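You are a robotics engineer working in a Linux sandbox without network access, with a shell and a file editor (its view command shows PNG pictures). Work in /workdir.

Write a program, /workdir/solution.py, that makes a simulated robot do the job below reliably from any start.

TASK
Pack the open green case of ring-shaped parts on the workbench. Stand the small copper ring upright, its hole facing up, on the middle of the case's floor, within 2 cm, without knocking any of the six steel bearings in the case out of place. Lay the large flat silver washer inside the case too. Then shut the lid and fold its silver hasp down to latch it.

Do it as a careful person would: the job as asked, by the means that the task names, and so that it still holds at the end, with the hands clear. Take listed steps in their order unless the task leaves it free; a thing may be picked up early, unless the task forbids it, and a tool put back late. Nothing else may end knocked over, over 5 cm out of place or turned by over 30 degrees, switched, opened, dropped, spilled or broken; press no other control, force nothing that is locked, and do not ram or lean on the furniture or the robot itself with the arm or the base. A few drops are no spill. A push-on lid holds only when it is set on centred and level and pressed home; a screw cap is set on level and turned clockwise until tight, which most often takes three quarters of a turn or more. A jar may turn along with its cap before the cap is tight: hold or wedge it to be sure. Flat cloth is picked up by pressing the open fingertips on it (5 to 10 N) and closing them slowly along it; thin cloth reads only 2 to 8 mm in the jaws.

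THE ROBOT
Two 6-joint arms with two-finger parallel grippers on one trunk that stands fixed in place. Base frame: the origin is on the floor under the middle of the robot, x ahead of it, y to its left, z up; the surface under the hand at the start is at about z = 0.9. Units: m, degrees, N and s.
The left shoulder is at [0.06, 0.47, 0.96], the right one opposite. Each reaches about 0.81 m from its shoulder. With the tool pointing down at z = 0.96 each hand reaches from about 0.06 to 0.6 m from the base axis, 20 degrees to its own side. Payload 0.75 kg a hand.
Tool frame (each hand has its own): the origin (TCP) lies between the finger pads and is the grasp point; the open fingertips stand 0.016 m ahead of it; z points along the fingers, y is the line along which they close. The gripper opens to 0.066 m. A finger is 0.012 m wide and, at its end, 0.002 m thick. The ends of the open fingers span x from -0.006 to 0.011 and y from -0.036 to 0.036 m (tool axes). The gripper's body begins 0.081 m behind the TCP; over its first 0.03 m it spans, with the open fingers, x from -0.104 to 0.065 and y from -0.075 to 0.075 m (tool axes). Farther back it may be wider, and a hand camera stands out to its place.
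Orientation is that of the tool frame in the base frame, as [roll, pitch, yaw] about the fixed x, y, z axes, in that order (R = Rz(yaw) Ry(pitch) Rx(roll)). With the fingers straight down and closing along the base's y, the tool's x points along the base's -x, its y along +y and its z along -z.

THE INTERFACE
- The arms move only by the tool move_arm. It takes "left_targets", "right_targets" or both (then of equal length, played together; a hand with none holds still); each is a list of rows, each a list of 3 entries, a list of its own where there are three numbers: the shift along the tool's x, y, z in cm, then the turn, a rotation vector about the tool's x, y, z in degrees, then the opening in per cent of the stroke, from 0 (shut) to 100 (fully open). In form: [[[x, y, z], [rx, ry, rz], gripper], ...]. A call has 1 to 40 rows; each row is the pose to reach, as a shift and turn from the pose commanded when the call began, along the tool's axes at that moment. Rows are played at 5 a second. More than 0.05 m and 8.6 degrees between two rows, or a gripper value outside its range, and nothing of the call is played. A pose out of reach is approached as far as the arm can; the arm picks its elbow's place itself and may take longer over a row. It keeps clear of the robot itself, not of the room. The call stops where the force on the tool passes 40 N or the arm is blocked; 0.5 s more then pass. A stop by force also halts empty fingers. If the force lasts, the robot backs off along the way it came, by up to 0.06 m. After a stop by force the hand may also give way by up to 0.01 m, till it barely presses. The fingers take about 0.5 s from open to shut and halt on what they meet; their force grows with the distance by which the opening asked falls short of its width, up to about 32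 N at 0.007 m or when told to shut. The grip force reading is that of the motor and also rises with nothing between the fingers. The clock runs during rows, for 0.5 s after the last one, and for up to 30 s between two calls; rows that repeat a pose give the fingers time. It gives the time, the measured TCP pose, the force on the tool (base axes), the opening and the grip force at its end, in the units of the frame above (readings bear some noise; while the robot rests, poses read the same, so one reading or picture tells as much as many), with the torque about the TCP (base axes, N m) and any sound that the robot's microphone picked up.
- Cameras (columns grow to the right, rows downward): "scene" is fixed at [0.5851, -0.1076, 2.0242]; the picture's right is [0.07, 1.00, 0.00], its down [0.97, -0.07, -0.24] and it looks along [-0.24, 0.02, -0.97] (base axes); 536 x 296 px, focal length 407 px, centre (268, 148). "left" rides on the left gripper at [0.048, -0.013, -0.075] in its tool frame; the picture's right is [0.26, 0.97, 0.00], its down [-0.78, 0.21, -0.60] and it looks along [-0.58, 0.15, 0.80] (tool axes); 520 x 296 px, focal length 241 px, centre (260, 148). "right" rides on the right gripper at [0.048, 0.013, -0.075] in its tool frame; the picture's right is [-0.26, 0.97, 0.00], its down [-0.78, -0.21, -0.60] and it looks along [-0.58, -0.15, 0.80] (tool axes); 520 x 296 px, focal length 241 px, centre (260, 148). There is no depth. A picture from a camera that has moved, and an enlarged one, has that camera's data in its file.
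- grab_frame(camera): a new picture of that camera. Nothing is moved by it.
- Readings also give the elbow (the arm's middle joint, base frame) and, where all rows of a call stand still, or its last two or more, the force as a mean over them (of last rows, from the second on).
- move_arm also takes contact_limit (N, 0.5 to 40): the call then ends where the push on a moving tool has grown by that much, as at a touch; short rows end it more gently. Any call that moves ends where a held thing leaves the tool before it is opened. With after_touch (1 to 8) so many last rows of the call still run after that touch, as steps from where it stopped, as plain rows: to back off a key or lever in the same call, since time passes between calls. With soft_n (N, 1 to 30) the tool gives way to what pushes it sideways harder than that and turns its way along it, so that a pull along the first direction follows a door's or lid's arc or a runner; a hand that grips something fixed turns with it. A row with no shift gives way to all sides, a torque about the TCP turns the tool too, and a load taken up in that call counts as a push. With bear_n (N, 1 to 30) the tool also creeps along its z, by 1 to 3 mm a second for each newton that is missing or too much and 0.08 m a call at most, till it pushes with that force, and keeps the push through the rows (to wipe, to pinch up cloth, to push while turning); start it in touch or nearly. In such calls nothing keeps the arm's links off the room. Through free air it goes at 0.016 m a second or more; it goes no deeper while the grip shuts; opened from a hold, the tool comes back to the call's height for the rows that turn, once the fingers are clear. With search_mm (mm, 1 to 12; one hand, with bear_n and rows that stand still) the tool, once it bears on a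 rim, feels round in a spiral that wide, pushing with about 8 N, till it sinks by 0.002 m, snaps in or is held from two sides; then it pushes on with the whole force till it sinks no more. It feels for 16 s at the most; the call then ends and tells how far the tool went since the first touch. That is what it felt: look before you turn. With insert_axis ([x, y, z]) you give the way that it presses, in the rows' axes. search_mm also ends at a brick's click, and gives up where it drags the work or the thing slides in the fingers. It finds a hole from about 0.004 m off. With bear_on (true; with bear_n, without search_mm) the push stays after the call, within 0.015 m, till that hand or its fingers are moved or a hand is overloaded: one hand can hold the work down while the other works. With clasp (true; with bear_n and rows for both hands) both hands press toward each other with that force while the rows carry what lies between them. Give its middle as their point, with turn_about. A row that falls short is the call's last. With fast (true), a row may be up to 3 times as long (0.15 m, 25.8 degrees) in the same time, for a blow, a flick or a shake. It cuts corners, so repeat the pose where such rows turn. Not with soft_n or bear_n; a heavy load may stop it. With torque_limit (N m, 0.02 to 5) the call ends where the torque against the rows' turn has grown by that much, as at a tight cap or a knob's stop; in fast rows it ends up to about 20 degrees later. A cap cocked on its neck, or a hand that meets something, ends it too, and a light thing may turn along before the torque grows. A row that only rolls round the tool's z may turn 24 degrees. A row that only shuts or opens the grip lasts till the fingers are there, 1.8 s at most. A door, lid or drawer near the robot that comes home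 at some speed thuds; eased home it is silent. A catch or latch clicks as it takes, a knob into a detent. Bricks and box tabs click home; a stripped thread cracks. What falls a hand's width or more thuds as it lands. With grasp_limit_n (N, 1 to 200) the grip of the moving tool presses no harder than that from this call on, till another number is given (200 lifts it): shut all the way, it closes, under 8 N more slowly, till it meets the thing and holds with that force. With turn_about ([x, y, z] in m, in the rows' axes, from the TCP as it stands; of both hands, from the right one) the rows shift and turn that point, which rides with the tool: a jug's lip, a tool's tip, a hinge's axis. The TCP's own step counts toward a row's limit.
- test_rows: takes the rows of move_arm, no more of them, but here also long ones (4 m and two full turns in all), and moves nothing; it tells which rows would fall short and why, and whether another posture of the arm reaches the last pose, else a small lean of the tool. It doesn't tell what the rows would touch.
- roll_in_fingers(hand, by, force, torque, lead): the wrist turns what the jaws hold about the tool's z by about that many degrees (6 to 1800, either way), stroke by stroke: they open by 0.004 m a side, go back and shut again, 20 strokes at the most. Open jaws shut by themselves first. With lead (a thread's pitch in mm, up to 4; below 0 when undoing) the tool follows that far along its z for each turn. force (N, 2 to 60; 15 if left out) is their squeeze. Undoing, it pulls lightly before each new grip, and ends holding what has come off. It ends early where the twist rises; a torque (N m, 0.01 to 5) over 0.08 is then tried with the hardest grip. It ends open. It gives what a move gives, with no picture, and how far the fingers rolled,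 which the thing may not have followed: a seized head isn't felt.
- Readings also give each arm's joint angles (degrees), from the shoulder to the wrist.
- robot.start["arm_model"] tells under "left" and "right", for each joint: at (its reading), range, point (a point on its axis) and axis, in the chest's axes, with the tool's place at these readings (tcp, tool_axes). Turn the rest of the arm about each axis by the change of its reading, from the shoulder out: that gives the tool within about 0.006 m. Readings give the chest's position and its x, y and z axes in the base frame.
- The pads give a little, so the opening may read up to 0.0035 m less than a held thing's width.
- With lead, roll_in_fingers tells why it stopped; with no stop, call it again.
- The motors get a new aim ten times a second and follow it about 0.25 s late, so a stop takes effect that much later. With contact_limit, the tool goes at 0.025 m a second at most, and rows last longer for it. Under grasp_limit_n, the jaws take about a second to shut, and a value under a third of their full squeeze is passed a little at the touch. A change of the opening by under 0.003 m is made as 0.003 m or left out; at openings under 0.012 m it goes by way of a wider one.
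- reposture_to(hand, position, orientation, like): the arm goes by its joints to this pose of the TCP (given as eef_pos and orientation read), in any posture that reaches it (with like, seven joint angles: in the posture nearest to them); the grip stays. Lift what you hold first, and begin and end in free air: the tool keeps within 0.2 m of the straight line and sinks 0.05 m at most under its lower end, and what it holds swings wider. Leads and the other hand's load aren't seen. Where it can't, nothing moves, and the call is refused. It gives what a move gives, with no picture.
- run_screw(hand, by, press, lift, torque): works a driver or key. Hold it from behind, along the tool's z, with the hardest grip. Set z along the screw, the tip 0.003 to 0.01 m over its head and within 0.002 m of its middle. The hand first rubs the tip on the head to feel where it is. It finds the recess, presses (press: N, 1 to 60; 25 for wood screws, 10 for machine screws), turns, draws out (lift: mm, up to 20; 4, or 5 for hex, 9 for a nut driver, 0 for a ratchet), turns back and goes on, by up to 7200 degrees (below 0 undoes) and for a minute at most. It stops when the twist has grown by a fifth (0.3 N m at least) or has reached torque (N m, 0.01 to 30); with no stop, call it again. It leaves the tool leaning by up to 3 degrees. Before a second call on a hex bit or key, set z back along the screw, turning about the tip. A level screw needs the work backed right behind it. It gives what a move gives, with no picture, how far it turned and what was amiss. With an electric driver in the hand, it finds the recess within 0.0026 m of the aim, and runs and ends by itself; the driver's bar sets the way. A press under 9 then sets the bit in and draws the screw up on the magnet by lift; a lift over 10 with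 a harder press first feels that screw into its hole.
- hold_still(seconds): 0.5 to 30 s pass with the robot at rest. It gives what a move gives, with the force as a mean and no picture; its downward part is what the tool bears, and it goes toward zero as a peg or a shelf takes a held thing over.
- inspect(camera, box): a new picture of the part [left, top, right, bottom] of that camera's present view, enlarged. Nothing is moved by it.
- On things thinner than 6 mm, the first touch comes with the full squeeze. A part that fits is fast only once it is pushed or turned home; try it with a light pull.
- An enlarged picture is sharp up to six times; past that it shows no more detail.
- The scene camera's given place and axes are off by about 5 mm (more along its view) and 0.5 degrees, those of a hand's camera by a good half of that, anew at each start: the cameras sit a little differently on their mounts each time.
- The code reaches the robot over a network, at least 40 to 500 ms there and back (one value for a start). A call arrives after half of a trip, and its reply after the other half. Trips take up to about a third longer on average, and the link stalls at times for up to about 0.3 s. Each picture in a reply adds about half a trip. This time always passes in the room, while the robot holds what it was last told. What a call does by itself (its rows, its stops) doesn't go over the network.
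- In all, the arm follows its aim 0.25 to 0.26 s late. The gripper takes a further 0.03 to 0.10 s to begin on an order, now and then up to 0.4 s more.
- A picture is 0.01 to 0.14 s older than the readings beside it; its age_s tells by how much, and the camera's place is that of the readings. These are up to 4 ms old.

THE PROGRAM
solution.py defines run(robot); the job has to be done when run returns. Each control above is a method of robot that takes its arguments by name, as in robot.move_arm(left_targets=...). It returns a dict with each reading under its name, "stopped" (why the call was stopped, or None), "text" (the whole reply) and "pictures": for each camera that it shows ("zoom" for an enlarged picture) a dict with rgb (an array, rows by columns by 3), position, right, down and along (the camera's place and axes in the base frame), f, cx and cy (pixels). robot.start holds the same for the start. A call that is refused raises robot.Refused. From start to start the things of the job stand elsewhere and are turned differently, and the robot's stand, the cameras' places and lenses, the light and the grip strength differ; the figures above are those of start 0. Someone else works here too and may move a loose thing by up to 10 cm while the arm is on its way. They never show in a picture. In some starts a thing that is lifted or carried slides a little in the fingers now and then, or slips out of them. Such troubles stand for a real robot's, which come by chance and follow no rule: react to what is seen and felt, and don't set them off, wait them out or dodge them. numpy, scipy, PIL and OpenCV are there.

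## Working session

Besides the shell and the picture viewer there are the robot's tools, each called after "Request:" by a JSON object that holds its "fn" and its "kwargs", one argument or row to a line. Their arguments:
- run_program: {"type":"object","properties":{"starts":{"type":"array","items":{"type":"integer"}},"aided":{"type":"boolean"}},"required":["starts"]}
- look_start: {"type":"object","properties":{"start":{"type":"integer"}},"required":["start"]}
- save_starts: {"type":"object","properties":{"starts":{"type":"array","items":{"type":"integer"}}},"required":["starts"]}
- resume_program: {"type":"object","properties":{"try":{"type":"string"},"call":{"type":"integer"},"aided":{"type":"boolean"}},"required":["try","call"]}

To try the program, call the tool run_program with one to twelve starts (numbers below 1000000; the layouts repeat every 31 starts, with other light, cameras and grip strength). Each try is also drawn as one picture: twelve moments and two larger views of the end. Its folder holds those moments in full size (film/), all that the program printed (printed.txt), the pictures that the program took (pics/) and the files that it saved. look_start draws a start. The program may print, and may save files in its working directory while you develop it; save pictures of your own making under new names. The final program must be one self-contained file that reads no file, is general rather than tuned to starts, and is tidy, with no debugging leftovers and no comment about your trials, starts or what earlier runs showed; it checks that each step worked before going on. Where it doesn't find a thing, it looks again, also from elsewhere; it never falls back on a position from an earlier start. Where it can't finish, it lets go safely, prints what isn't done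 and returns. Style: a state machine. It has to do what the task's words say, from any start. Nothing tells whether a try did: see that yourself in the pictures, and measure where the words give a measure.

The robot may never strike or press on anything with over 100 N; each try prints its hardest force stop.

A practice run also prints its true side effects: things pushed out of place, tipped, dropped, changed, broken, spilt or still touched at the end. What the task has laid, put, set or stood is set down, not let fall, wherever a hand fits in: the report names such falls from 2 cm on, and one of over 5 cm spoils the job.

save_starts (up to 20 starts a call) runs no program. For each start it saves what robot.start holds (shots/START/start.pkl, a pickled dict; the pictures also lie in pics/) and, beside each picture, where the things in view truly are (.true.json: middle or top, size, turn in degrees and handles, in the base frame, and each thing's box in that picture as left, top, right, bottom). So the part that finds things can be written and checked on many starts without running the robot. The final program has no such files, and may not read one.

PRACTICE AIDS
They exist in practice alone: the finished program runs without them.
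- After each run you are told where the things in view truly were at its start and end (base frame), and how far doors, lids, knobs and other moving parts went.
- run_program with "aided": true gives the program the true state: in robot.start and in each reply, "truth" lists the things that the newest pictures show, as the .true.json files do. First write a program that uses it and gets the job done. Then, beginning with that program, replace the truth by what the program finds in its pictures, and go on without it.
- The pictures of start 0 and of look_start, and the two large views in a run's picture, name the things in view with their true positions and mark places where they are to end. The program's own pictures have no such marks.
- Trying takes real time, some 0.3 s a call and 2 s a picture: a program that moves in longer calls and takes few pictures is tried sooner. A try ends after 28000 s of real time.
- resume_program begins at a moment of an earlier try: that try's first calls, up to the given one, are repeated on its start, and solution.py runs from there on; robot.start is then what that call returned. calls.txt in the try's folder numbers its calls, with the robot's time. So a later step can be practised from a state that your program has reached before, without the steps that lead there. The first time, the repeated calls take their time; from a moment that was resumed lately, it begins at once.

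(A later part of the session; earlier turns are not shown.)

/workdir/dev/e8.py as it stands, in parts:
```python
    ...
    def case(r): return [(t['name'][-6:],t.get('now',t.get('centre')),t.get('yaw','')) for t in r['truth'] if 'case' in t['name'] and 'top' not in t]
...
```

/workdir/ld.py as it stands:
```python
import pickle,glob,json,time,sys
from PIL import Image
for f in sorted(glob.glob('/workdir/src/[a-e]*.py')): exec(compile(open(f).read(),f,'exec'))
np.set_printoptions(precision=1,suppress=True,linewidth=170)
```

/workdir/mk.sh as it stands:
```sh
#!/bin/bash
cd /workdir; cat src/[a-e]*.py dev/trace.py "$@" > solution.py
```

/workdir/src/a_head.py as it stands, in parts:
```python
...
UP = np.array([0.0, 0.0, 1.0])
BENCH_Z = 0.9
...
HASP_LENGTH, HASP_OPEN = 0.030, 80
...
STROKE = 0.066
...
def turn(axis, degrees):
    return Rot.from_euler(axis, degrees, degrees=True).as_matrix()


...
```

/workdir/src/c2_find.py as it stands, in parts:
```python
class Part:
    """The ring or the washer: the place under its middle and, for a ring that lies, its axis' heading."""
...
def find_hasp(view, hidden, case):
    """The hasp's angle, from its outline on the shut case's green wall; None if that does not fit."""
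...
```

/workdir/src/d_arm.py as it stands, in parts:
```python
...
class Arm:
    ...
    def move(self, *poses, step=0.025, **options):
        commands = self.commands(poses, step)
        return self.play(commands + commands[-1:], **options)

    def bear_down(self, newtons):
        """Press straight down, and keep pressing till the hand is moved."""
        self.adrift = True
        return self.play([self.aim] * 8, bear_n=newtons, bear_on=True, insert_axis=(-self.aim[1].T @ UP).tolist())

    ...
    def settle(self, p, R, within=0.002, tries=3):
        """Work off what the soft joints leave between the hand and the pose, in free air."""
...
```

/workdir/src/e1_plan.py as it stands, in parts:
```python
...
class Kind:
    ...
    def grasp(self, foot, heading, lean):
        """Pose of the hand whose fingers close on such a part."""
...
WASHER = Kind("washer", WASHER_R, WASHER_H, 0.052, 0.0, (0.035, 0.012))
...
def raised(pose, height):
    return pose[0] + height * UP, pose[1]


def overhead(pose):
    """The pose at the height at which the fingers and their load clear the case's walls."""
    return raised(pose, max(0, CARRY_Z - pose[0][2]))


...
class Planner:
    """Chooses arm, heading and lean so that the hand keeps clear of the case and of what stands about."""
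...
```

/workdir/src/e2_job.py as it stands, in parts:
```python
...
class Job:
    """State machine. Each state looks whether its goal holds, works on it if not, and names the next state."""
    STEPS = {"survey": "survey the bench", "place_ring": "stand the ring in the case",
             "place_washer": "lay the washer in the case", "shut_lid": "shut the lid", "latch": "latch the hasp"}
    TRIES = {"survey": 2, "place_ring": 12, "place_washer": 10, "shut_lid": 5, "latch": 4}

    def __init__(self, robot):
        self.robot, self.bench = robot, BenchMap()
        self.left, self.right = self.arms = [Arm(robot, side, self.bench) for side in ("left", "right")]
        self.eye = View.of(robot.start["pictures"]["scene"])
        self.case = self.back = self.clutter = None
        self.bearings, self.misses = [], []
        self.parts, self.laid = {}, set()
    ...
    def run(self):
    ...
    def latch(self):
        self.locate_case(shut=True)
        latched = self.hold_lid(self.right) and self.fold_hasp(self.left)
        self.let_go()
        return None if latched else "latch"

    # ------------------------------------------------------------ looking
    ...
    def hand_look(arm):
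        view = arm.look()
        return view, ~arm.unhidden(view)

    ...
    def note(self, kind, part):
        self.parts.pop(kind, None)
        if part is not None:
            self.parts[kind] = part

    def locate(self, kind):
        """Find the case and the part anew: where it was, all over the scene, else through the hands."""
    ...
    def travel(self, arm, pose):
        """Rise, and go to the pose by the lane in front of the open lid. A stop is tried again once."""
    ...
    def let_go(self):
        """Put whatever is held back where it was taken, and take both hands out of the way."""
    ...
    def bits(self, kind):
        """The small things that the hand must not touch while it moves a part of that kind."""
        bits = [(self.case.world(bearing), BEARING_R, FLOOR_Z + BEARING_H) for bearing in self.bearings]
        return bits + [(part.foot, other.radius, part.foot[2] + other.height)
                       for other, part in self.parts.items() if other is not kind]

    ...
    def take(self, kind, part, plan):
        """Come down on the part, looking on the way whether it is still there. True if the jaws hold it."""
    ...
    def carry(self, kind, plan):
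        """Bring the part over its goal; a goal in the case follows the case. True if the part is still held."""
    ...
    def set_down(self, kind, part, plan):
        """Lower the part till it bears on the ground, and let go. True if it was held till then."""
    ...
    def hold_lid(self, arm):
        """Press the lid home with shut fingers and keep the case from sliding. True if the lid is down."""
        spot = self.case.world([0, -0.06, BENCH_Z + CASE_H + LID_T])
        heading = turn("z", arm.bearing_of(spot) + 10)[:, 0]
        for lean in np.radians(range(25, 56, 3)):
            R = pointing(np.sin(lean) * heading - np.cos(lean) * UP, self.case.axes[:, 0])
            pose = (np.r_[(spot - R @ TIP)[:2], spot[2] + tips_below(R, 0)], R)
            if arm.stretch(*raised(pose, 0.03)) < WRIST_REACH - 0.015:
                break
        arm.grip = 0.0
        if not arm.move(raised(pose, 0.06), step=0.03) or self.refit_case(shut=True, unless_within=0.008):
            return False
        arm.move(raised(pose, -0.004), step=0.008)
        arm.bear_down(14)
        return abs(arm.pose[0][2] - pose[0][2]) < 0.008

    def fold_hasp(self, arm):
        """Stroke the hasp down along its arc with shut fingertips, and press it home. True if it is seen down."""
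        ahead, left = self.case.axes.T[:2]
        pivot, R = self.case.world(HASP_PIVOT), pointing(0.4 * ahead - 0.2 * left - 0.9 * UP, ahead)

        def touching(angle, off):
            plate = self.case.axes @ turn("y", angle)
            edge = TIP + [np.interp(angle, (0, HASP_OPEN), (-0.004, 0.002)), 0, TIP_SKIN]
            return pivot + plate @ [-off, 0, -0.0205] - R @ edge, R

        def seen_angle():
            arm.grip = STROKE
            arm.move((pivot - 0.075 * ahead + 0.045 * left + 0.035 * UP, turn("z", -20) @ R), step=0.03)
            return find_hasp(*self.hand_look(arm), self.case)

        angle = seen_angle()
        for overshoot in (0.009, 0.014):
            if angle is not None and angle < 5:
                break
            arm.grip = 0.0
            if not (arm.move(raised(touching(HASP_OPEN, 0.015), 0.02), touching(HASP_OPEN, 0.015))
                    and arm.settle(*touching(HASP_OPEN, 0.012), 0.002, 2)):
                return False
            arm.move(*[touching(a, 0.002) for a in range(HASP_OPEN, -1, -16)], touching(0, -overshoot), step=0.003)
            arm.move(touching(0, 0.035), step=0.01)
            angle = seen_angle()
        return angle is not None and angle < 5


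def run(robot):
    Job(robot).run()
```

Request:
{"fn": "run_program", "kwargs": {
  "starts": [0,3,5,7,9,11,12,16],
  "aided": true
}}

```text
start 0: the program ran to its end; ended at 175 s after 94 calls; force stops 0; side effects: none; picture: runs/016_start0/film.png
truly, at the start (base frame, m): bearing case top [0.45, 0.05, 0.905], turned -90.0 degrees; ball bearing middle [0.41, 0.05, 0.908], turned -87.0 degrees; ball bearing middle [0.485, 0.05, 0.908], turned -95.0 degrees; fender washer middle [0.54, 0.244, 0.901], turned -72.0 degrees; bearing case lid middle [0.57, 0.049, 1.027], turned to 110.0 degrees (shut 0.0, open 110.0); bearing case hasp middle [0.606, 0.05, 1.125], turned to 80.0 degrees (shut 0.0, open 80.0); brass knob middle [0.4, -0.28, 0.913], turned 0.0 degrees; moisture meter switch middle [0.577, 0.421, 0.93], slid to -0.0 (shut 0.0, open 0.012); moisture meter middle [0.569, 0.468, 0.913], turned 100.0 degrees; cordless driver chuck middle [0.63, 0.276, 1.094], turned to -0.0 degrees (shut 0.0, open 360.0); started nail middle [0.62, -0.35, 0.975], slid to 0.0 (shut 0.0, open 0.025); walnut serving board middle [0.63, -0.56, 0.91], turned 90.0 degrees; bar clamp middle [0.6, 0.759, 0.912], turned 0.0 degrees; ball bearing middle [0.41, 0.13, 0.908], turned -93.0 degrees; shelf beam middle [0.62, -0.27, 0.93], turned 90.0 degrees
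truly, at the end (base frame, m): bearing case lid middle [0.439, 0.049, 0.954], turned to -0.0 degrees (shut 0.0, open 110.0); bearing case hasp middle [0.35, 0.055, 0.94], turned to -0.0 degrees (shut 0.0, open 80.0); brass knob middle [0.4, -0.28, 0.913], turned 0.0 degrees; moisture meter switch middle [0.577, 0.421, 0.93], slid to -0.0 (shut 0.0, open 0.012); moisture meter middle [0.569, 0.468, 0.913], turned 100.0 degrees
truly, parts that move: bearing case lid turns from 0 (shut) to 110 (open) degrees: 110 at the start, -0 to 110 on the way, -0 at the end; bearing case hasp turns from 0 (shut) to 80 (open) degrees: 80 at the start, -0 to 80 on the way, -0 at the end; moisture meter switch slides from 0 (shut) to 12 (open) mm: -0 at the start, -0 to -0 on the way, -0 at the end; cordless driver chuck turns from 0 (shut) to 360 (open) degrees: -0 at the start, -0 to -0 on the way, -0 at the end; started nail slides from 0 (shut) to 25 (open) mm: 0 at the start, 0 to 0 on the way, 0 at the end; old nail slides from 0 (shut) to 25 (open) mm: 16 at the start, 16 to 16 on the way, 16 at the end
Done: the ring and the washer are in the case, the lid is shut and the hasp is latched.

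start 3: the program ran to its end; ended at 173 s after 112 calls; force stops 0; side effects: none; picture: runs/016_start3/film.png
truly, at the start (base frame, m): copper ferrule middle [0.465, -0.08, 0.908], turned 126.0 degrees; bearing case top [0.45, 0.1, 0.905], turned -90.0 degrees; ball bearing middle [0.41, 0.1, 0.908], turned -87.0 degrees; ball bearing middle [0.485, 0.1, 0.908], turned -95.0 degrees; fender washer middle [0.373, 0.439, 0.901], turned 110.0 degrees; bearing case lid middle [0.57, 0.099, 1.027], turned to 110.0 degrees (shut 0.0, open 110.0); bearing case hasp middle [0.606, 0.1, 1.125], turned to 80.0 degrees (shut 0.0, open 80.0); brass knob middle [0.4, -0.23, 0.913], turned 0.0 degrees; moisture meter switch middle [0.577, 0.471, 0.93], slid to -0.0 (shut 0.0, open 0.012); cordless driver chuck middle [0.63, 0.326, 1.094], turned to -0.0 degrees (shut 0.0, open 360.0); moisture meter middle [0.569, 0.518, 0.913], turned 100.0 degrees; ball bearing middle [0.41, 0.18, 0.908], turned -93.0 degrees; walnut serving board middle [0.63, -0.51, 0.91], turned 90.0 degrees; ball bearing middle [0.485, 0.18, 0.908], turned -95.0 degrees; cordless driver trigger middle [0.684, 0.316, 1.051], slid to -0.0 (shut 0.0, open 0.008); cordless driver direction switch middle [0.691, 0.319, 1.07], slid to 0.0 (shut 0.0, open 0.008)
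truly, at the end (base frame, m): bearing case lid middle [0.444, 0.097, 0.954], turned to -0.0 degrees (shut 0.0, open 110.0); bearing case hasp middle [0.356, 0.103, 0.94], turned to 0.1 degrees (shut 0.0, open 80.0); brass knob middle [0.4, -0.23, 0.913], turned 0.0 degrees
truly, parts that move: bearing case lid turns from 0 (shut) to 110 (open) degrees: 110 at the start, -0 to 110 on the way, -0 at the end; bearing case hasp turns from 0 (shut) to 80 (open) degrees: 80 at the start, -0 to 80 on the way, 0.1 at the end; moisture meter switch slides from 0 (shut) to 12 (open) mm: -0 at the start, -0 to -0 on the way, -0 at the end; cordless driver chuck turns from 0 (shut) to 360 (open) degrees: -0 at the start, -0 to -0 on the way, -0 at the end; cordless driver trigger slides from 0 (shut) to 8 (open) mm: -0 at the start, -0 to -0 on the way, -0 at the end; cordless driver direction switch slides from 0 (shut) to 8 (open) mm: 0 at the start, 0 to 0 on the way, 0 at the end; started nail slides from 0 (shut) to 25 (open) mm: 0 at the start, 0 to 0 on the way, 0 at the end; old nail slides from 0 (shut) to 25 (open) mm: 16 at the start, 16 to 16 on the way, 16 at the end
Done: the ring and the washer are in the case, the lid is shut and the hasp is latched.

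start 5: the program ran to its end; ended at 240 s after 151 calls; force stops 0; side effects: none; picture: runs/016_start5/film.png
truly, at the start (base frame, m): copper ferrule middle [0.545, -0.212, 0.908], turned -100.0 degrees; bearing case top [0.45, 0.05, 0.905], turned -90.0 degrees; ball bearing middle [0.41, 0.05, 0.908], turned -87.0 degrees; ball bearing middle [0.485, 0.05, 0.908], turned -95.0 degrees; fender washer middle [0.31, 0.265, 0.901], turned -68.0 degrees; bearing case lid middle [0.57, 0.049, 1.027], turned to 110.0 degrees (shut 0.0, open 110.0); bearing case hasp middle [0.606, 0.05, 1.125], turned to 80.0 degrees (shut 0.0, open 80.0); brass knob middle [0.4, -0.28, 0.913], turned 0.0 degrees; moisture meter switch middle [0.577, 0.421, 0.93], slid to -0.0 (shut 0.0, open 0.012); moisture meter middle [0.569, 0.468, 0.913], turned 100.0 degrees; walnut serving board middle [0.63, -0.56, 0.91], turned 90.0 degrees; bar clamp middle [0.6, 0.759, 0.912], turned 0.0 degrees; ball bearing middle [0.41, 0.13, 0.908], turned -93.0 degrees; shelf beam middle [0.62, -0.27, 0.93], turned 90.0 degrees; cordless driver direction switch middle [0.691, 0.269, 1.07], slid to 0.0 (shut 0.0, open 0.008)
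truly, at the end (base frame, m): bearing case lid middle [0.44, 0.047, 0.954], turned to -0.0 degrees (shut 0.0, open 110.0); bearing case hasp middle [0.352, 0.054, 0.94], turned to -0.0 degrees (shut 0.0, open 80.0); brass knob middle [0.4, -0.28, 0.913], turned 0.0 degrees
truly, parts that move: bearing case lid turns from 0 (shut) to 110 (open) degrees: 110 at the start, -0 to 110 on the way, -0 at the end; bearing case hasp turns from 0 (shut) to 80 (open) degrees: 80 at the start, -0 to 80 on the way, -0 at the end; moisture meter switch slides from 0 (shut) to 12 (open) mm: -0 at the start, -0 to -0 on the way, -0 at the end; cordless driver direction switch slides from 0 (shut) to 8 (open) mm: 0 at the start, 0 to 0 on the way, 0 at the end; started nail slides from 0 (shut) to 25 (open) mm: 0 at the start, 0 to 0 on the way, 0 at the end; old nail slides from 0 (shut) to 25 (open) mm: 16 at the start, 16 to 16 on the way, 16 at the end; centre top bench drawer slides from 0 (shut) to 380 (open) mm: 0 at the start, 0 to 0 on the way, 0 at the end
Done: the ring and the washer are in the case, the lid is shut and the hasp is latched.

start 7: the program ran to its end; ended at 157 s after 97 calls; force stops 0; side effects: none; picture: runs/016_start7/film.png
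truly, at the start (base frame, m): bearing case top [0.45, 0.05, 0.905], turned -90.0 degrees; ball bearing middle [0.41, 0.05, 0.908], turned -87.0 degrees; ball bearing middle [0.485, 0.05, 0.908], turned -95.0 degrees; fender washer middle [0.45, 0.24, 0.901], turned 159.0 degrees; bearing case lid middle [0.57, 0.049, 1.027], turned to 110.0 degrees (shut 0.0, open 110.0); bearing case hasp middle [0.606, 0.05, 1.125], turned to 80.0 degrees (shut 0.0, open 80.0); brass knob middle [0.4, -0.28, 0.913], turned 0.0 degrees; moisture meter switch middle [0.577, 0.421, 0.93], slid to -0.0 (shut 0.0, open 0.012); moisture meter middle [0.569, 0.468, 0.913], turned 100.0 degrees; started nail middle [0.62, -0.35, 0.975], slid to 0.0 (shut 0.0, open 0.025); cordless driver chuck middle [0.63, 0.276, 1.094], turned to -0.0 degrees (shut 0.0, open 360.0); walnut serving board middle [0.63, -0.56, 0.91], turned 90.0 degrees; bar clamp middle [0.6, 0.759, 0.912], turned 0.0 degrees; ball bearing middle [0.41, 0.13, 0.908], turned -93.0 degrees; shelf beam middle [0.62, -0.27, 0.93], turned 90.0 degrees
truly, at the end (base frame, m): bearing case lid middle [0.442, 0.048, 0.954], turned to -0.0 degrees (shut 0.0, open 110.0); bearing case hasp middle [0.353, 0.054, 0.94], turned to 0.0 degrees (shut 0.0, open 80.0); brass knob middle [0.4, -0.28, 0.913], turned 0.0 degrees; moisture meter switch middle [0.577, 0.421, 0.93], slid to -0.0 (shut 0.0, open 0.012); moisture meter middle [0.569, 0.468, 0.913], turned 100.0 degrees
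truly, parts that move: bearing case lid turns from 0 (shut) to 110 (open) degrees: 110 at the start, -0 to 110 on the way, -0 at the end; bearing case hasp turns from 0 (shut) to 80 (open) degrees: 80 at the start, -0 to 80 on the way, 0 at the end; moisture meter switch slides from 0 (shut) to 12 (open) mm: -0 at the start, -0 to -0 on the way, -0 at the end; started nail slides from 0 (shut) to 25 (open) mm: 0 at the start, 0 to 0 on the way, 0 at the end; cordless driver chuck turns from 0 (shut) to 360 (open) degrees: -0 at the start, -0 to -0 on the way, -0 at the end; old nail slides from 0 (shut) to 25 (open) mm: 16 at the start, 16 to 16 on the way, 16 at the end; centre top bench drawer slides from 0 (shut) to 380 (open) mm: 0 at the start, 0 to 0 on the way, 0 at the end
Done: the ring and the washer are in the case, the lid is shut and the hasp is latched.

start 9: the program ran to its end; ended at 160 s after 107 calls; force stops 0; side effects: none; picture: runs/016_start9/film.png
truly, at the start (base frame, m): copper ferrule middle [0.343, -0.239, 0.908], turned 24.0 degrees; bearing case top [0.45, 0.05, 0.905], turned -90.0 degrees; ball bearing middle [0.41, 0.05, 0.908], turned -87.0 degrees; ball bearing middle [0.485, 0.05, 0.908], turned -95.0 degrees; fender washer middle [0.32, 0.357, 0.901], turned 2.0 degrees; bearing case lid middle [0.57, 0.049, 1.027], turned to 110.0 degrees (shut 0.0, open 110.0); bearing case hasp middle [0.606, 0.05, 1.125], turned to 80.0 degrees (shut 0.0, open 80.0); brass knob middle [0.4, -0.28, 0.913], turned 0.0 degrees; moisture meter switch middle [0.577, 0.421, 0.93], slid to -0.0 (shut 0.0, open 0.012); moisture meter middle [0.569, 0.468, 0.913], turned 100.0 degrees; started nail middle [0.62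, -0.35, 0.975], slid to 0.0 (shut 0.0, open 0.025); cordless driver chuck middle [0.63, 0.276, 1.094], turned to -0.0 degrees (shut 0.0, open 360.0); walnut serving board middle [0.63, -0.56, 0.91], turned 90.0 degrees; bar clamp middle [0.6, 0.759, 0.912], turned 0.0 degrees; north top bench drawer middle [0.479, 0.545, 0.77], slid to 0.0 (shut 0.0, open 0.38); ball bearing middle [0.41, 0.13, 0.908], turned -93.0 degrees
truly, at the end (base frame, m): bearing case lid middle [0.442, 0.048, 0.954], turned to -0.0 degrees (shut 0.0, open 110.0); bearing case hasp middle [0.353, 0.055, 0.94], turned to -0.0 degrees (shut 0.0, open 80.0); brass knob middle [0.4, -0.28, 0.913], turned 0.0 degrees; moisture meter middle [0.569, 0.468, 0.913], turned 100.0 degrees
truly, parts that move: bearing case lid turns from 0 (shut) to 110 (open) degrees: 110 at the start, -0 to 110 on the way, -0 at the end; bearing case hasp turns from 0 (shut) to 80 (open) degrees: 80 at the start, -0 to 80 on the way, -0 at the end; moisture meter switch slides from 0 (shut) to 12 (open) mm: -0 at the start, -0 to -0 on the way, -0 at the end; started nail slides from 0 (shut) to 25 (open) mm: 0 at the start, 0 to 0 on the way, 0 at the end; cordless driver chuck turns from 0 (shut) to 360 (open) degrees: -0 at the start, -0 to -0 on the way, -0 at the end; north top bench drawer slides from 0 (shut) to 380 (open) mm: 0 at the start, 0 to 0 on the way, 0 at the end; centre top bench drawer slides from 0 (shut) to 380 (open) mm: 0 at the start, 0 to 0 on the way, 0 at the end; old nail slides from 0 (shut) to 25 (open) mm: 16 at the start, 16 to 16 on the way, 16 at the end
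Done: the ring and the washer are in the case, the lid is shut and the hasp is latched.

start 11: the program ran to its end; ended at 170 s after 93 calls; force stops 0; side effects: none; picture: runs/016_start11/film.png
truly, at the start (base frame, m): copper ferrule middle [0.525, -0.255, 0.908], turned -145.0 degrees; bearing case top [0.45, -0.05, 0.905], turned -90.0 degrees; ball bearing middle [0.41, -0.05, 0.908], turned -87.0 degrees; ball bearing middle [0.485, -0.05, 0.908], turned -95.0 degrees; fender washer middle [0.422, 0.319, 0.901], turned 62.0 degrees; bearing case lid middle [0.57, -0.051, 1.027], turned to 110.0 degrees (shut 0.0, open 110.0); bearing case hasp middle [0.606, -0.05, 1.125], turned to 80.0 degrees (shut 0.0, open 80.0); brass knob middle [0.4, -0.38, 0.913], turned 0.0 degrees; started nail middle [0.62, -0.45, 0.975], slid to 0.0 (shut 0.0, open 0.025); bar clamp middle [0.6, 0.659, 0.912], turned 0.0 degrees; moisture meter middle [0.569, 0.368, 0.913], turned 100.0 degrees; moisture meter switch middle [0.577, 0.321, 0.93], slid to -0.0 (shut 0.0, open 0.012); bar clamp jaw middle [0.555, 0.656, 0.912], slid to -0.0 (shut 0.0, open 0.16); shelf beam middle [0.62, -0.37, 0.93], turned 90.0 degrees; bar clamp pad middle [0.547, 0.69, 0.912], slid to 0.0 (shut 0.0, open 0.024); ball bearing middle [0.41, -0.13, 0.908], turned -95.0 degrees
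truly, at the end (base frame, m): bearing case lid middle [0.443, -0.052, 0.954], turned to -0.0 degrees (shut 0.0, open 110.0); bearing case hasp middle [0.353, -0.046, 0.94], turned to 6.4 degrees (shut 0.0, open 80.0); brass knob middle [0.4, -0.38, 0.913], turned 0.0 degrees; bar clamp middle [0.6, 0.659, 0.912], turned 0.0 degrees
truly, parts that move: bearing case lid turns from 0 (shut) to 110 (open) degrees: 110 at the start, -0 to 110 on the way, -0 at the end; bearing case hasp turns from 0 (shut) to 80 (open) degrees: 80 at the start, 6.4 to 80 on the way, 6.4 at the end; started nail slides from 0 (shut) to 25 (open) mm: 0 at the start, 0 to 0 on the way, 0 at the end; moisture meter switch slides from 0 (shut) to 12 (open) mm: -0 at the start, -0 to -0 on the way, -0 at the end; bar clamp jaw slides from 0 (shut) to 160 (open) mm: -0 at the start, -0 to -0 on the way, -0 at the end; bar clamp pad slides from 0 (shut) to 24 (open) mm: 0 at the start, 0 to 0 on the way, 0 at the end; cordless driver chuck turns from 0 (shut) to 360 (open) degrees: -0 at the start, -0 to -0 on the way, -0 at the end; centre top bench drawer slides from 0 (shut) to 380 (open) mm: 0 at the start, 0 to 0 on the way, 0 at the end
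Done: the ring and the washer are in the case, the lid is shut and the hasp is latched.

start 12: the program ran to its end; ended at 164 s after 97 calls; force stops 0; side effects: none; picture: runs/016_start12/film.png
truly, at the start (base frame, m): bearing case top [0.45, 0.05, 0.905], turned -90.0 degrees; ball bearing middle [0.41, 0.05, 0.908], turned -87.0 degrees; ball bearing middle [0.485, 0.05, 0.908], turned -95.0 degrees; fender washer middle [0.562, 0.309, 0.901], turned 20.0 degrees; bearing case lid middle [0.57, 0.049, 1.027], turned to 110.0 degrees (shut 0.0, open 110.0); bearing case hasp middle [0.606, 0.05, 1.125], turned to 80.0 degrees (shut 0.0, open 80.0); brass knob middle [0.4, -0.28, 0.913], turned 0.0 degrees; moisture meter switch middle [0.577, 0.421, 0.93], slid to -0.0 (shut 0.0, open 0.012); moisture meter middle [0.569, 0.468, 0.913], turned 100.0 degrees; started nail middle [0.62, -0.35, 0.975], slid to 0.0 (shut 0.0, open 0.025); cordless driver chuck middle [0.63, 0.276, 1.094], turned to -0.0 degrees (shut 0.0, open 360.0); walnut serving board middle [0.63, -0.56, 0.91], turned 90.0 degrees; bar clamp middle [0.6, 0.759, 0.912], turned 0.0 degrees; ball bearing middle [0.41, 0.13, 0.908], turned -93.0 degrees; shelf beam middle [0.62, -0.27, 0.93], turned 90.0 degrees
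truly, at the end (base frame, m): bearing case lid middle [0.442, 0.049, 0.954], turned to -0.0 degrees (shut 0.0, open 110.0); bearing case hasp middle [0.354, 0.054, 0.94], turned to 0.2 degrees (shut 0.0, open 80.0); brass knob middle [0.4, -0.28, 0.913], turned 0.0 degrees; moisture meter switch middle [0.577, 0.421, 0.93], slid to -0.0 (shut 0.0, open 0.012); moisture meter middle [0.569, 0.468, 0.913], turned 100.0 degrees
truly, parts that move: bearing case lid turns from 0 (shut) to 110 (open) degrees: 110 at the start, -0 to 110 on the way, -0 at the end; bearing case hasp turns from 0 (shut) to 80 (open) degrees: 80 at the start, -0 to 80 on the way, 0.2 at the end; moisture meter switch slides from 0 (shut) to 12 (open) mm: -0 at the start, -0 to -0 on the way, -0 at the end; started nail slides from 0 (shut) to 25 (open) mm: 0 at the start, 0 to 0 on the way, 0 at the end; cordless driver chuck turns from 0 (shut) to 360 (open) degrees: -0 at the start, -0 to -0 on the way, -0 at the end; battery pack release lever turns from 0 (shut) to 45 (open) degrees: -0 at the start, -0 to -0 on the way, -0 at the end
Done: the ring and the washer are in the case, the lid is shut and the hasp is latched.

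start 16: the program ran to its end; ended at 184 s after 109 calls; force stops 0; side effects: none; picture: runs/016_start16/film.png
truly, at the start (base frame, m): copper ferrule middle [0.45, -0.225, 0.908], turned 18.0 degrees; bearing case top [0.45, 0.1, 0.905], turned -90.0 degrees; ball bearing middle [0.41, 0.1, 0.908], turned -87.0 degrees; ball bearing middle [0.485, 0.1, 0.908], turned -95.0 degrees; fender washer middle [0.519, 0.272, 0.901], turned -103.0 degrees; bearing case lid middle [0.57, 0.099, 1.027], turned to 110.0 degrees (shut 0.0, open 110.0); bearing case hasp middle [0.606, 0.1, 1.125], turned to 80.0 degrees (shut 0.0, open 80.0); brass knob middle [0.4, -0.23, 0.913], turned 0.0 degrees; moisture meter switch middle [0.577, 0.471, 0.93], slid to -0.0 (shut 0.0, open 0.012); cordless driver chuck middle [0.63, 0.326, 1.094], turned to -0.0 degrees (shut 0.0, open 360.0); moisture meter middle [0.569, 0.518, 0.913], turned 100.0 degrees; ball bearing middle [0.41, 0.18, 0.908], turned -93.0 degrees; walnut serving board middle [0.63, -0.51, 0.91], turned 90.0 degrees; ball bearing middle [0.485, 0.18, 0.908], turned -95.0 degrees; cordless driver trigger middle [0.684, 0.316, 1.051], slid to -0.0 (shut 0.0, open 0.008); cordless driver direction switch middle [0.691, 0.319, 1.07], slid to 0.0 (shut 0.0, open 0.008)
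truly, at the end (base frame, m): bearing case lid middle [0.44, 0.097, 0.954], turned to -0.0 degrees (shut 0.0, open 110.0); bearing case hasp middle [0.352, 0.105, 0.94], turned to -0.0 degrees (shut 0.0, open 80.0); brass knob middle [0.4, -0.23, 0.913], turned 0.0 degrees
truly, parts that move: bearing case lid turns from 0 (shut) to 110 (open) degrees: 110 at the start, -0 to 110 on the way, -0 at the end; bearing case hasp turns from 0 (shut) to 80 (open) degrees: 80 at the start, -0 to 80 on the way, -0 at the end; moisture meter switch slides from 0 (shut) to 12 (open) mm: -0 at the start, -0 to -0 on the way, -0 at the end; cordless driver chuck turns from 0 (shut) to 360 (open) degrees: -0 at the start, -0 to -0 on the way, -0 at the end; cordless driver trigger slides from 0 (shut) to 8 (open) mm: -0 at the start, -0 to -0 on the way, -0 at the end; cordless driver direction switch slides from 0 (shut) to 8 (open) mm: 0 at the start, 0 to 0 on the way, 0 at the end; started nail slides from 0 (shut) to 25 (open) mm: 0 at the start, 0 to 0 on the way, 0 at the end; old nail slides from 0 (shut) to 25 (open) mm: 16 at the start, 16 to 16 on the way, 16 at the end
Done: the ring and the washer are in the case, the lid is shut and the hasp is latched.
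```

```bash
cd /workdir; python sm.py 016
```

```text
016_start0 t174 n95 plans 2 slip 0 miss 0 stops 0 nolook 0 lid 1 latch 1 (([ 2., -4.]), 913, 0) (([-1., 44.]), 906, 0) bear 1 case [-10.   0.] | ok
016_start11 t170 n94 plans 2 slip 0 miss 0 stops 0 nolook 0 lid 1 latch 1 (([5., 1.]), 913, 0) (([-3., 48.]), 906, 0) bear 0 case [-6. -1.] | ok
016_start12 t164 n98 plans 2 slip 0 miss 0 stops 0 nolook 1 lid 1 latch 1 (([ 2., -1.]), 913, 0) (([-2., 47.]), 906, 0) bear 1 case [-7. -1.] | ok
016_start16 t184 n110 plans 3 slip 0 miss 0 stops 0 nolook 1 lid 1 latch 1 (([ 2., -1.]), 913, 0) (([ 1., 44.]), 906, 0) bear 0 case [-9. -2.] | ok
016_start3 t173 n113 plans 3 slip 0 miss 0 stops 0 nolook 0 lid 1 latch 1 (([1., 0.]), 913, 0) (([-1., 49.]), 906, 0) bear 1 case [-5. -3.] | ok
016_start5 t240 n152 plans 5 slip 1 miss 1 stops 0 nolook 0 lid 1 latch 1 (([1., 1.]), 913, 0) (([-2., 48.]), 906, 0) bear 1 case [-9. -2.] | ok
016_start7 t157 n98 plans 2 slip 0 miss 0 stops 0 nolook 0 lid 1 latch 1 (([-0.,  1.]), 913, 0) (([-2., 48.]), 906, 0) bear 0 case [-7. -2.] | ok
016_start9 t160 n108 plans 3 slip 0 miss 1 stops 0 nolook 0 lid 1 latch 1 (([1., 3.]), 913, 0) (([  3., -44.]), 906, 0) bear 1 case [-8. -1.] | ok
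```

```bash
cd /workdir && for s in 11 0; do awk '/place_washer shut_lid/{f=1} f' runs/016_start$s/trace.txt | cut -c1-140 | grep -v "find_bear"; echo; done; grep -h find_hasp runs/016*/trace.txt | cut -c1-24 | tr '\n' ' '
```

```text
65 t100 place_washer shut_lid
66 t100 find_case Case([456.8 -59.1] 0.4 108.8)
67 t100 bearings_in_place 6
68 t109 move r True to [ 520.8 -273.6 1094.6] err [ 0.2  1.3 -0.3] 0.3 F [ 3.1 -1.7  5.1] open 66.0
69 t110 move r True to [ 580.6 -243.1 1074.6] err [ 0.2  0.4 -1.4] 0.6 F [-18.3  -3.4  -1.1] open 66.0
70 t110 find_case Case([456.7 -59.1] 0.4 108.8)
71 t113 move r True to [ 593.1 -176.4 1070. ] err [-0.2  0.7 -2.8] 0.6 F [-18.7  -5.    0. ] open 66.0
   = truth 72 bearing case lid 30
   = truth 73 bearing case lid 8
73 t124 move r True to [ 420.6 -180.3  986.7] err [ 0.   0.  -1.2] 0.7 F [15.6  4.7 -3. ] open 42.2
   = truth 74 bearing case lid 0
   ! 74 ['heard: click']
74 t128 move r True to [ 421.  -230.2  989.5] err [ 0.8  0.4 -0.4] 0.5 F [12.9  5.7 -3.6] open 41.9
75 t129 move r True to [ 421.2 -260.2 1045.5] err [-0.2 -0.  -0.8] 0.3 F [-0.1  1.2 -9.4] open 41.9
76 t132 move r True to [ 210. -470. 1160.] err [ 1.6  1.2 -1.5] 0.3 F [ 2.6 -1.5 -9.2] open 41.9
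76 t132 shut_lid shut_lid
77 t132 find_case Case([443.2 -59.3] 0.3 100.2)
78 t132 bearings_in_place 0
78 t132 shut_lid latch
79 t132 find_case Case([457.  -59.1] 0.2 0.0)
80 t138 move r True to [ 456.  -124.6 1039.2] err [-1.5  0.4 -3.5] 0.7 F [-12.6 -11.9  -4.7] open 0.0
81 t138 find_case None
   = truth 82 fender washer ([448, -1, 906], '', 0)
   = truth 82 bearing case ([451, -49, 924], '', 0)
82 t141 move r True to [ 456.  -124.6  975.2] err [-0.4  1.9  2.5] 0.5 F [ 6.7  6.5 15. ] open 0.0
   = truth 83 copper ferrule ([456, -48, 913], '', 0)
83 t144 bear_down [ 456.1 -122.3  977.5] [4.2, 3.2, 19.6]
83 t144 hold_lid True
   = truth 84 fender washer ([449, 0, 906], '', 0)
   = truth 84 bearing case ([452, -48, 924], '', 0)
84 t148 move l True to [293.9 -14.6 992. ] err [ 0.5  1.1 -1.3] 0.6 F [-5.  12.5 -2.5] open 65.7
85 t148 look left True [  3.8 -11.3   3.7] [-1.6  1.8  0.2] mount True
85 t148 find_hasp 84.14726016875511
86 t151 move l True to [343.8 -55.4 986.4] err [ 0.7  0.8 -0.5] 0.3 F [ 1.  -4.5  6.8] open 0.0
   = truth 87 copper ferrule ([458, -47, 913], '', 0)
   = truth 87 fender washer ([451, 0, 906], '', 0)
   = truth 87 bearing case hasp 8
   = truth 87 bearing case ([453, -48, 924], '', 0)
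87 t156 move l True to [370.1 -55.8 952.3] err [-11.1  -5.2  -1.6] 1.1 F [-15.9  21.9  -2.7] open 0.0
   = truth 88 bearing case hasp 6
   = truth 88 bearing case ([454, -48, 924], '', 0)
88 t158 move l True to [326.1 -55.9 952.3] err [ 1.4  0.1 -1.4] 0.7 F [  8.5 -22.1  -0.1] open 0.0
89 t159 move l True to [293.9 -14.6 992. ] err [-0.2  1.4 -0.4] 0.7 F [  6.  -19.2   2.4] open 65.3
90 t159 look left True [  3.7 -10.7   3.4] [-1.5  1.8  0.2] mount True
90 t159 find_hasp -2.606141029622562
90 t159 fold_hasp True
91 t165 move l True to [ 210.  470. 1160.] err [-2.9 -0.2  1.2] 0.7 F [ -5.4   0.2 -11.4] open 65.3
   = truth 93 copper ferrule ([449, -50, 913], '', 0)
   = truth 93 fender washer ([444, -3, 906], '', 0)
93 t170 move r True to [ 210. -470. 1160.] err [ 0.6  0.9 -2.1] 0.1 F [ 1.1  1.7 -9.2] open 0.0
93 t170 latch None

64 t101 place_washer shut_lid
65 t101 find_case Case([453.9  62.1] -0.2 109.1)
66 t101 bearings_in_place 6
67 t110 move r True to [ 516.1 -153.  1094.4] err [-1.5  0.4  0.4] 0.7 F [-16.6  -5.8  -1.7] open 65.6
68 t112 move r True to [ 576.3 -123.2 1074.4] err [-2.6  1.1  0.3] 0.8 F [-21.2  -6.2  -1.6] open 65.6
69 t112 find_case Case([454.  62.] -0.2 109.1)
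70 t114 move r True to [ 576.3 -123.2 1074.4] err [0.4 0.9 0.6] 0.2 F [-13.   -4.3   1. ] open 65.6
71 t116 move r True to [ 589.5  -56.7 1069.8] err [ 1.9  0.4 -2.6] 0.5 F [-24.3 -11.4  -1.4] open 65.6
   = truth 72 bearing case lid 31
   = truth 73 bearing case lid 8
73 t127 move r True to [416.5 -58.6 986.7] err [ 1.8 -0.5 -0.4] 0.5 F [16.   8.3 -3.7] open 41.8
   = truth 74 fender washer ([446, 94, 906], '', 0)
   = truth 74 bearing case lid 0
   ! 74 ['heard: click']
74 t130 move r True to [ 418.1 -109.2  990.4] err [1.8 0.4 0.8] 0.4 F [15.3 10.4 -2.9] open 41.6
75 t132 move r True to [ 418.  -139.2 1046.4] err [ 1.1  0.3 -1.3] 0.5 F [ -1.7   1.  -10.2] open 41.6
76 t136 move r True to [ 209.9 -470.  1160. ] err [ 1.4  1.1 -1.1] 0.3 F [ -1.    2.  -10.4] open 41.6
76 t136 shut_lid shut_lid
77 t136 find_case Case([452.   62.7] -0.3 -3.8)
77 t136 shut_lid latch
78 t136 find_case Case([454.1  61.9] -0.2 0.0)
79 t141 move r True to [ 453.7   -4.2 1038.8] err [ 1.4 -2.  -3.5] 0.7 F [-20.4 -22.8 -11. ] open 0.0
80 t141 find_case None
   = truth 81 copper ferrule ([451, 47, 913], '', 0)
   = truth 81 fender washer ([446, 95, 906], '', 0)
   = truth 81 bearing case ([448, 51, 924], '', 0)
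81 t144 move r True to [453.7  -4.2 974.8] err [1.4 0.3 4.1] 0.5 F [12.  11.9 17.4] open 0.0
   = truth 82 copper ferrule ([452, 49, 913], '', 0)
   = truth 82 fender washer ([447, 96, 906], '', 0)
   = truth 82 bearing case ([449, 52, 924], '', 0)
82 t147 bear_down [456.   -2.9 978.7] [8.8, 8.8, 21.4]
82 t147 hold_lid True
83 t151 move l True to [291.3 107.4 992. ] err [-1.2  2.6  0.5] 0.7 F [-3.8 11.5 -2.6] open 66.0
84 t151 look left True [ 9.5 19.2 -1.9] [0.2 2.6 1.4] mount True
84 t151 find_hasp 83.86021772837736
85 t153 move l True to [340.9  66.3 986.4] err [ 1.9  1.7 -0.4] 0.8 F [ 0.4 -3.9  6.4] open 0.0
86 t154 move l True to [341.5  66.3 983.4] err [ 1.9  0.4 -2.4] 0.6 F [ 0.5 -2.3  6.8] open 0.0
87 t156 move l True to [341.5  66.3 983.4] err [ 0.5  0.2 -0.5] 0.3 F [  8.  -17.2   1.6] open 0.0
   = truth 88 copper ferrule ([453, 49, 913], '', 0)
   = truth 88 fender washer ([448, 97, 906], '', 0)
   = truth 88 bearing case hasp 0
   = truth 88 bearing case ([450, 53, 924], '', 0)
88 t160 move l True to [367.2  65.7 952.3] err [-9.  -4.4 -3.6] 0.9 F [-14.6  13.9  -1.5] open 0.0
   = truth 89 copper ferrule ([453, 50, 913], '', 0)
   = truth 89 fender washer ([449, 97, 906], '', 0)
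   = truth 89 bearing case ([451, 53, 924], '', 0)
89 t162 move l True to [323.2  65.9 952.3] err [-0.2 -0.9 -0.6] 0.1 F [  9.  -14.4  -2.2] open 0.0
90 t164 move l True to [291.3 107.4 992. ] err [-1.4  0.2 -1.2] 0.4 F [  5.2 -13.6   2.8] open 66.0
91 t164 look left True [ 9.3 19.4 -1.7] [0.2 2.7 1.4] mount True
91 t164 find_hasp -4.956123127175473
91 t164 fold_hasp True
   = truth 92 copper ferrule ([454, 50, 913], '', 0)
92 t168 move l True to [ 209.9  470.  1160. ] err [-0.2 -2.4 -0.4] 1.4 F [ 1.2 -2.3 -8.1] open 66.0
   = truth 93 copper ferrule ([453, 50, 913], '', 0)
   = truth 94 copper ferrule ([442, 46, 913], '', 0)
   = truth 94 fender washer ([441, 94, 906], '', 0)
94 t174 move r True to [ 209.9 -470.  1160. ] err [ 0.9  2.2 -2. ] 0.7 F [  2.5   1.5 -10.2] open 0.0
94 t174 latch None

84 t151 find_hasp 83.860 91 t164 find_hasp -4.956 85 t148 find_hasp 84.147 90 t159 find_hasp -2.606 88 t142 find_hasp 85.122 93 t153 find_hasp -7.390 100 t162 find_hasp 85.64 105 t173 find_hasp -6.26 103 t152 find_hasp 83.09 108 t162 find_hasp -6.43 142 t217 find_hasp 83.43 148 t229 find_hasp -0.92 87 t134 find_hasp 85.541 93 t146 find_hasp -7.790 99 t140 find_hasp 84.107 104 t150 find_hasp -6.25 
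```

```bash
cd /workdir && python - <<'E'
p='src/e2_job.py'; s=open(p).read()
s=s.replace('''        latched = self.hold_lid(self.right) and self.fold_hasp(self.left)
        self.let_go()
        return None if latched else "latch"''','''        latched = self.hold_lid(self.right) and self.fold_hasp(self.left)
        self.right.move(raised(self.right.pose, 0.06), step=0.01)
        self.let_go()
        return None if latched else "shut_lid"''')
s=s.replace('"shut_lid": 5, "latch": 4}','"shut_lid": 8, "latch": 4}')
s=s.replace("arm.bear_down(14)","arm.bear_down(18)")
old=s[s.index("        angle = seen_angle()\n        for overshoot"):s.index("def run(robot):")]
s=s.replace(old,'''        def is_down():
            arm.grip = STROKE
            arm.move((pivot - 0.075 * ahead + 0.045 * left + 0.035 * UP, turn("z", -20) @ R), step=0.03)
            angle = find_hasp(*self.hand_look(arm), self.case)
            return angle is not None and angle < 4

        yielding = np.cross(UP, pivot - arm.shoulder)
        for overshoot in (0.02, 0.03):
            if is_down():
                return True
            arm.grip = 0.0
            if not (arm.move(raised(touching(HASP_OPEN, 0.015), 0.02), touching(HASP_OPEN, 0.015))
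                    and arm.settle(*touching(HASP_OPEN, 0.012), 0.002, 2)):
                return False
            home = (touching(0, 0)[0] + overshoot * yielding / (yielding @ ahead), R)
            arm.move(*[touching(a, 0.002) for a in range(HASP_OPEN, -1, -16)], home, step=0.003)
            arm.move(touching(0, 0.002), touching(0, 0.035), step=0.008)
        return is_down()


''')
old=s[s.index("        def seen_angle():"):s.index("        def is_down():")]
s=s.replace(old,'')
open(p,'w').write(s)
E
./mk.sh; for s in 5 9; do grep -v "sightings.*\[\]\|find_case\|truth.*case" runs/016_start$s/trace.txt | grep -B7 -A3 "take False\|left the tool" | cut -c1-150; echo; done; grep -h "look.*False" runs/016*/trace.txt
```

```text
41 t62 plan Plan(0.9 left [300  18] [345  18] [367.  -18.8 451.2  52.1 905. ])
42 t67 move l True to [301.2 -20.4 986. ] err [ 0.8  1.2 -0.9] 0.7 F [-8.1 18.  -4.8] open 38.0
43 t67 look left True [1.2 3.6 2.5] [-0.6  1.8  0.4] mount True
   = truth 44 copper ferrule ([338, 67, 908], '', 0)
44 t69 move l True to [301.2 -20.4 947.7] err [0.3 0.7 0.5] 0.6 F [ 1.7 -4.   5.6] open 38.0
   = truth 45 copper ferrule ([339, 68, 908], '', 0)
45 t69 look left True [1.4 4.5 1.6] [-0.5  1.8  0.8] mount True
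45 t69 take False
46 t72 move l True to [301.3 -18.9 986. ] err [ 0.1  1.2 -2.3] 0.6 F [ 1.  -0.5 -8.6] open 38.0
47 t76 move l True to [ 210.1  470.  1159.8] err [-1.2  0.5 -0. ] 0.5 F [ 1.2 -1.5 -8.7] open 38.0
47 t76 place_ring place_ring
--
84 t122 move l True to [312.  263.6 913.1] err [1.3 0.5 5. ] 0.4 F [ 1.1  0.5 23.6] open 51.6
   = truth 85 fender washer ([310, 263, 901], '', 0)
85 t123 set_grip open 32.4
85 t123 take True
   = truth 86 fender washer ([311, 263, 967], '', 0)
86 t125 move l True to [312.6 261.3 986. ] err [ 0.4 -0.8 -2.6] 0.6 F [ 0.8 -0.4 -9.2] open 32.4
   = truth 87 fender washer ([374, 209, 901], '', 0)
   ! 87 ['stopped in row 8 (left hand): the held thing left the tool; the commanded pose is now the measured one']
87 t128 move l False to [449.9 179.5 986. ] err [-59.7   9.7  -1.8] 6.3 F [-2.4  0.7 -2.8] open 0.0
87 t128 carry False
89 t132 move l True to [ 210.1  470.  1159.8] err [ 1.2 -0.3 -2.7] 0.5 F [ 2.4 -1.4 -9.7] open 0.0

20 t21 sightings ring [Part([ 336.7 -227.   900. ] None 1.10)]
20 t21 plan Plan(4.3 right [45 35] [75 35] [444.7 -66.7 446.6  63.3 905. ])
21 t25 move r True to [ 334.1 -229.6  986. ] err [ 1.6 -0.9  4.4] 0.6 F [3.  0.  7.7] open 38.1
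22 t25 look right True [-7.2 12.1 -1. ] [-0.4  1.  -1.4] mount True
   = truth 23 copper ferrule ([296, -272, 908], '', 0)
23 t27 move r True to [ 334.1 -229.6  947.7] err [ 1.5 -0.   3. ] 0.7 F [0.8 0.9 8.7] open 38.1
24 t27 look right True [-7.6 12.5 -0.9] [-0.3  1.  -1.3] mount True
24 t27 take False
25 t28 move r True to [ 335.5 -229.7  986. ] err [-0.2 -1.2  1.6] 0.5 F [  0.2   1.8 -10.8] open 38.1
26 t32 move r True to [ 210.  -470.  1159.9] err [-4.7 -0.6  1.7] 0.9 F [ -6.   3. -12.] open 38.1
26 t32 place_ring place_ring

32 t38 look right False [  5.  -10.4  -0. ] [ 1.1  2.9 -1.9] mount True
48 t66 look left False [ 2.9 -9.8  0.5] [-1.7  0.2  0.9] mount True
```

```bash
cd /workdir && cat > t_slide.py <<'E'
exec(open('ld.py').read())
# place of the held thing in the tool frame, reply by reply
for run in sorted(sum([glob.glob('runs/%s*'%a) for a in sys.argv[1:]],[])):
    log=pickle.load(open(run+'/log.pkl','rb')); out=[]
    for i,(n,k,r) in enumerate(log):
        for side in('left','right'):
            if r.get(side+'_grasp_force',0)>5 and r[side+'_opening']>0.01 and n=='move_arm':
                p=np.array(r[side+'_eef_pos']); R=turn('xyz',r[side+'_orientation'])
                for t in r['truth']:
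                    if t['name'] in('copper ferrule','fender washer') and np.linalg.norm(t['centre']-p)<0.035:
                        q=R.T@(t['centre']-p)*1000; out.append('%d%s(%.0f,%.0f t%d g%.0f)'%(i,t['name'][0],q[0],q[2],t['tilt'],r[side+'_grasp_force']))
    print(run[5:],' '.join(out))
E
python t_slide.py 016_start5 016_start3 016_start7 013_start1 015_start2 | cut -c1-900
```

```text
013_start1 31c(1,16 t0 g32) 52c(-1,18 t0 g32) 53c(-0,18 t0 g32) 54c(-4,15 t22 g32) 55c(-0,15 t2 g31) 58c(-1,14 t2 g32) 59c(-0,15 t2 g32) 60c(-0,15 t2 g32) 61c(-1,15 t1 g32) 94f(-2,13 t2 g32) 95f(-1,13 t2 g32) 141f(5,13 t179 g32) 142f(5,14 t178 g32) 166f(4,15 t179 g32) 167f(4,15 t179 g32) 168f(5,15 t173 g33) 171f(6,15 t172 g32) 172f(5,15 t173 g32) 173f(5,15 t172 g32) 174f(5,14 t180 g32)
015_start2 28c(4,15 t0 g27) 60c(6,14 t90 g27) 61c(6,13 t90 g28) 62c(-0,15 t25 g27) 63c(-0,15 t25 g26) 64c(0,15 t24 g27) 76c(9,15 t0 g27) 77c(10,15 t1 g27) 78c(9,16 t9 g26) 80c(7,17 t8 g27) 81c(9,16 t8 g27) 102c(5,12 t0 g26) 103c(6,12 t0 g27) 104c(5,12 t1 g27) 106c(5,13 t1 g27) 107c(6,14 t0 g27) 126c(6,15 t0 g27) 127c(6,15 t1 g27) 128c(-0,12 t0 g27) 131c(1,12 t0 g27) 132c(1,12 t0 g27) 133c(1,12 t1 g27) 149f(4,14 t0 g27) 150f(5,13 t0 g27) 185f(-0,13 t179 g26) 186f(0,12 t180 g26) 187f(1,12 t179 g27) 190f(4,10 t179 g27) 191f(4,11 t179 g27) 192f(4,11 t179 g27) 193f(4,11 t179 g27)
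016_start3 28c(-0,15 t0 g31) 29c(-1,16 t1 g31) 30c(-2,17 t0 g31) 32c(-1,16 t0 g31) 33c(-2,16 t0 g31) 34c(-2,15 t1 g31) 46c(-5,8 t0 g31) 47c(-4,8 t0 g31) 48c(2,7 t0 g31) 51c(1,7 t0 g31) 52c(1,8 t1 g31) 53c(2,7 t1 g31) 69f(2,14 t0 g31) 70f(3,14 t0 g31) 71f(-2,14 t1 g31) 74f(-2,14 t1 g31) 75f(-3,14 t1 g31) 76f(-3,14 t0 g31)
016_start5 30c(2,7 t0 g20) 31c(2,8 t0 g20) 32c(-4,8 t1 g20) 34c(-5,8 t0 g20) 35c(-6,8 t1 g20) 36c(-6,7 t0 g20) 62c(6,14 t0 g20) 63c(6,14 t1 g20) 64c(7,14 t0 g20) 67c(7,14 t1 g20) 68c(7,13 t1 g20) 69c(7,12 t0 g20) 85f(8,15 t0 g20) 86f(8,14 t0 g20) 108f(10,14 t0 g20) 109f(9,14 t0 g20) 110f(9,13 t1 g20) 113f(10,14 t1 g20) 114f(10,14 t1 g20) 115f(10,13 t0 g20)
016_start7 29c(7,16 t0 g33) 30c(7,16 t0 g33) 31c(6,15 t0 g33) 34c(6,15 t0 g33) 35c(6,15 t0 g33) 36c(6,14 t0 g33) 52f(4,16 t0 g33) 53f(4,16 t1 g33) 54f(3,16 t1 g33) 57f(2,17 t1 g33) 58f(2,17 t1 g33) 59f(2,16 t0 g33)
```

```bash
cd /workdir && cat > dev/e9.py <<'E'
def _shake(self):
    spot=np.array([0.36,self.case.middle[1]+0.27,BENCH_Z]); arm=self.left
    for lean in (10,30,-25,0,18,35):
        part=self.locate(WASHER); Planner.LEANS=(lean,)
        plan=Planner([arm],self.case,self.back,self.clutter,self.bits(WASHER),WASHER,part,[]).carry(spot); plan.gate=plan.goal
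        ok=self.take(WASHER,part,plan); n=0
        if ok:
            for n in range(1,5):
                d=np.array([0.02,0.05,0])*(-1)**n
                if not self.travel(arm,overhead(WASHER.grasp(spot+d,plan.leave[0]+20*(-1)**n,lean))): break
            else:
                n='all'; self.carry(WASHER,plan) and self.set_down(WASHER,part,plan); self.note(WASHER,Part(spot))
        print(lean,plan.take,ok,n); self.let_go()
Job.place_ring=_shake
E
./mk.sh dev/e9.py
```

```text
(no output)
```

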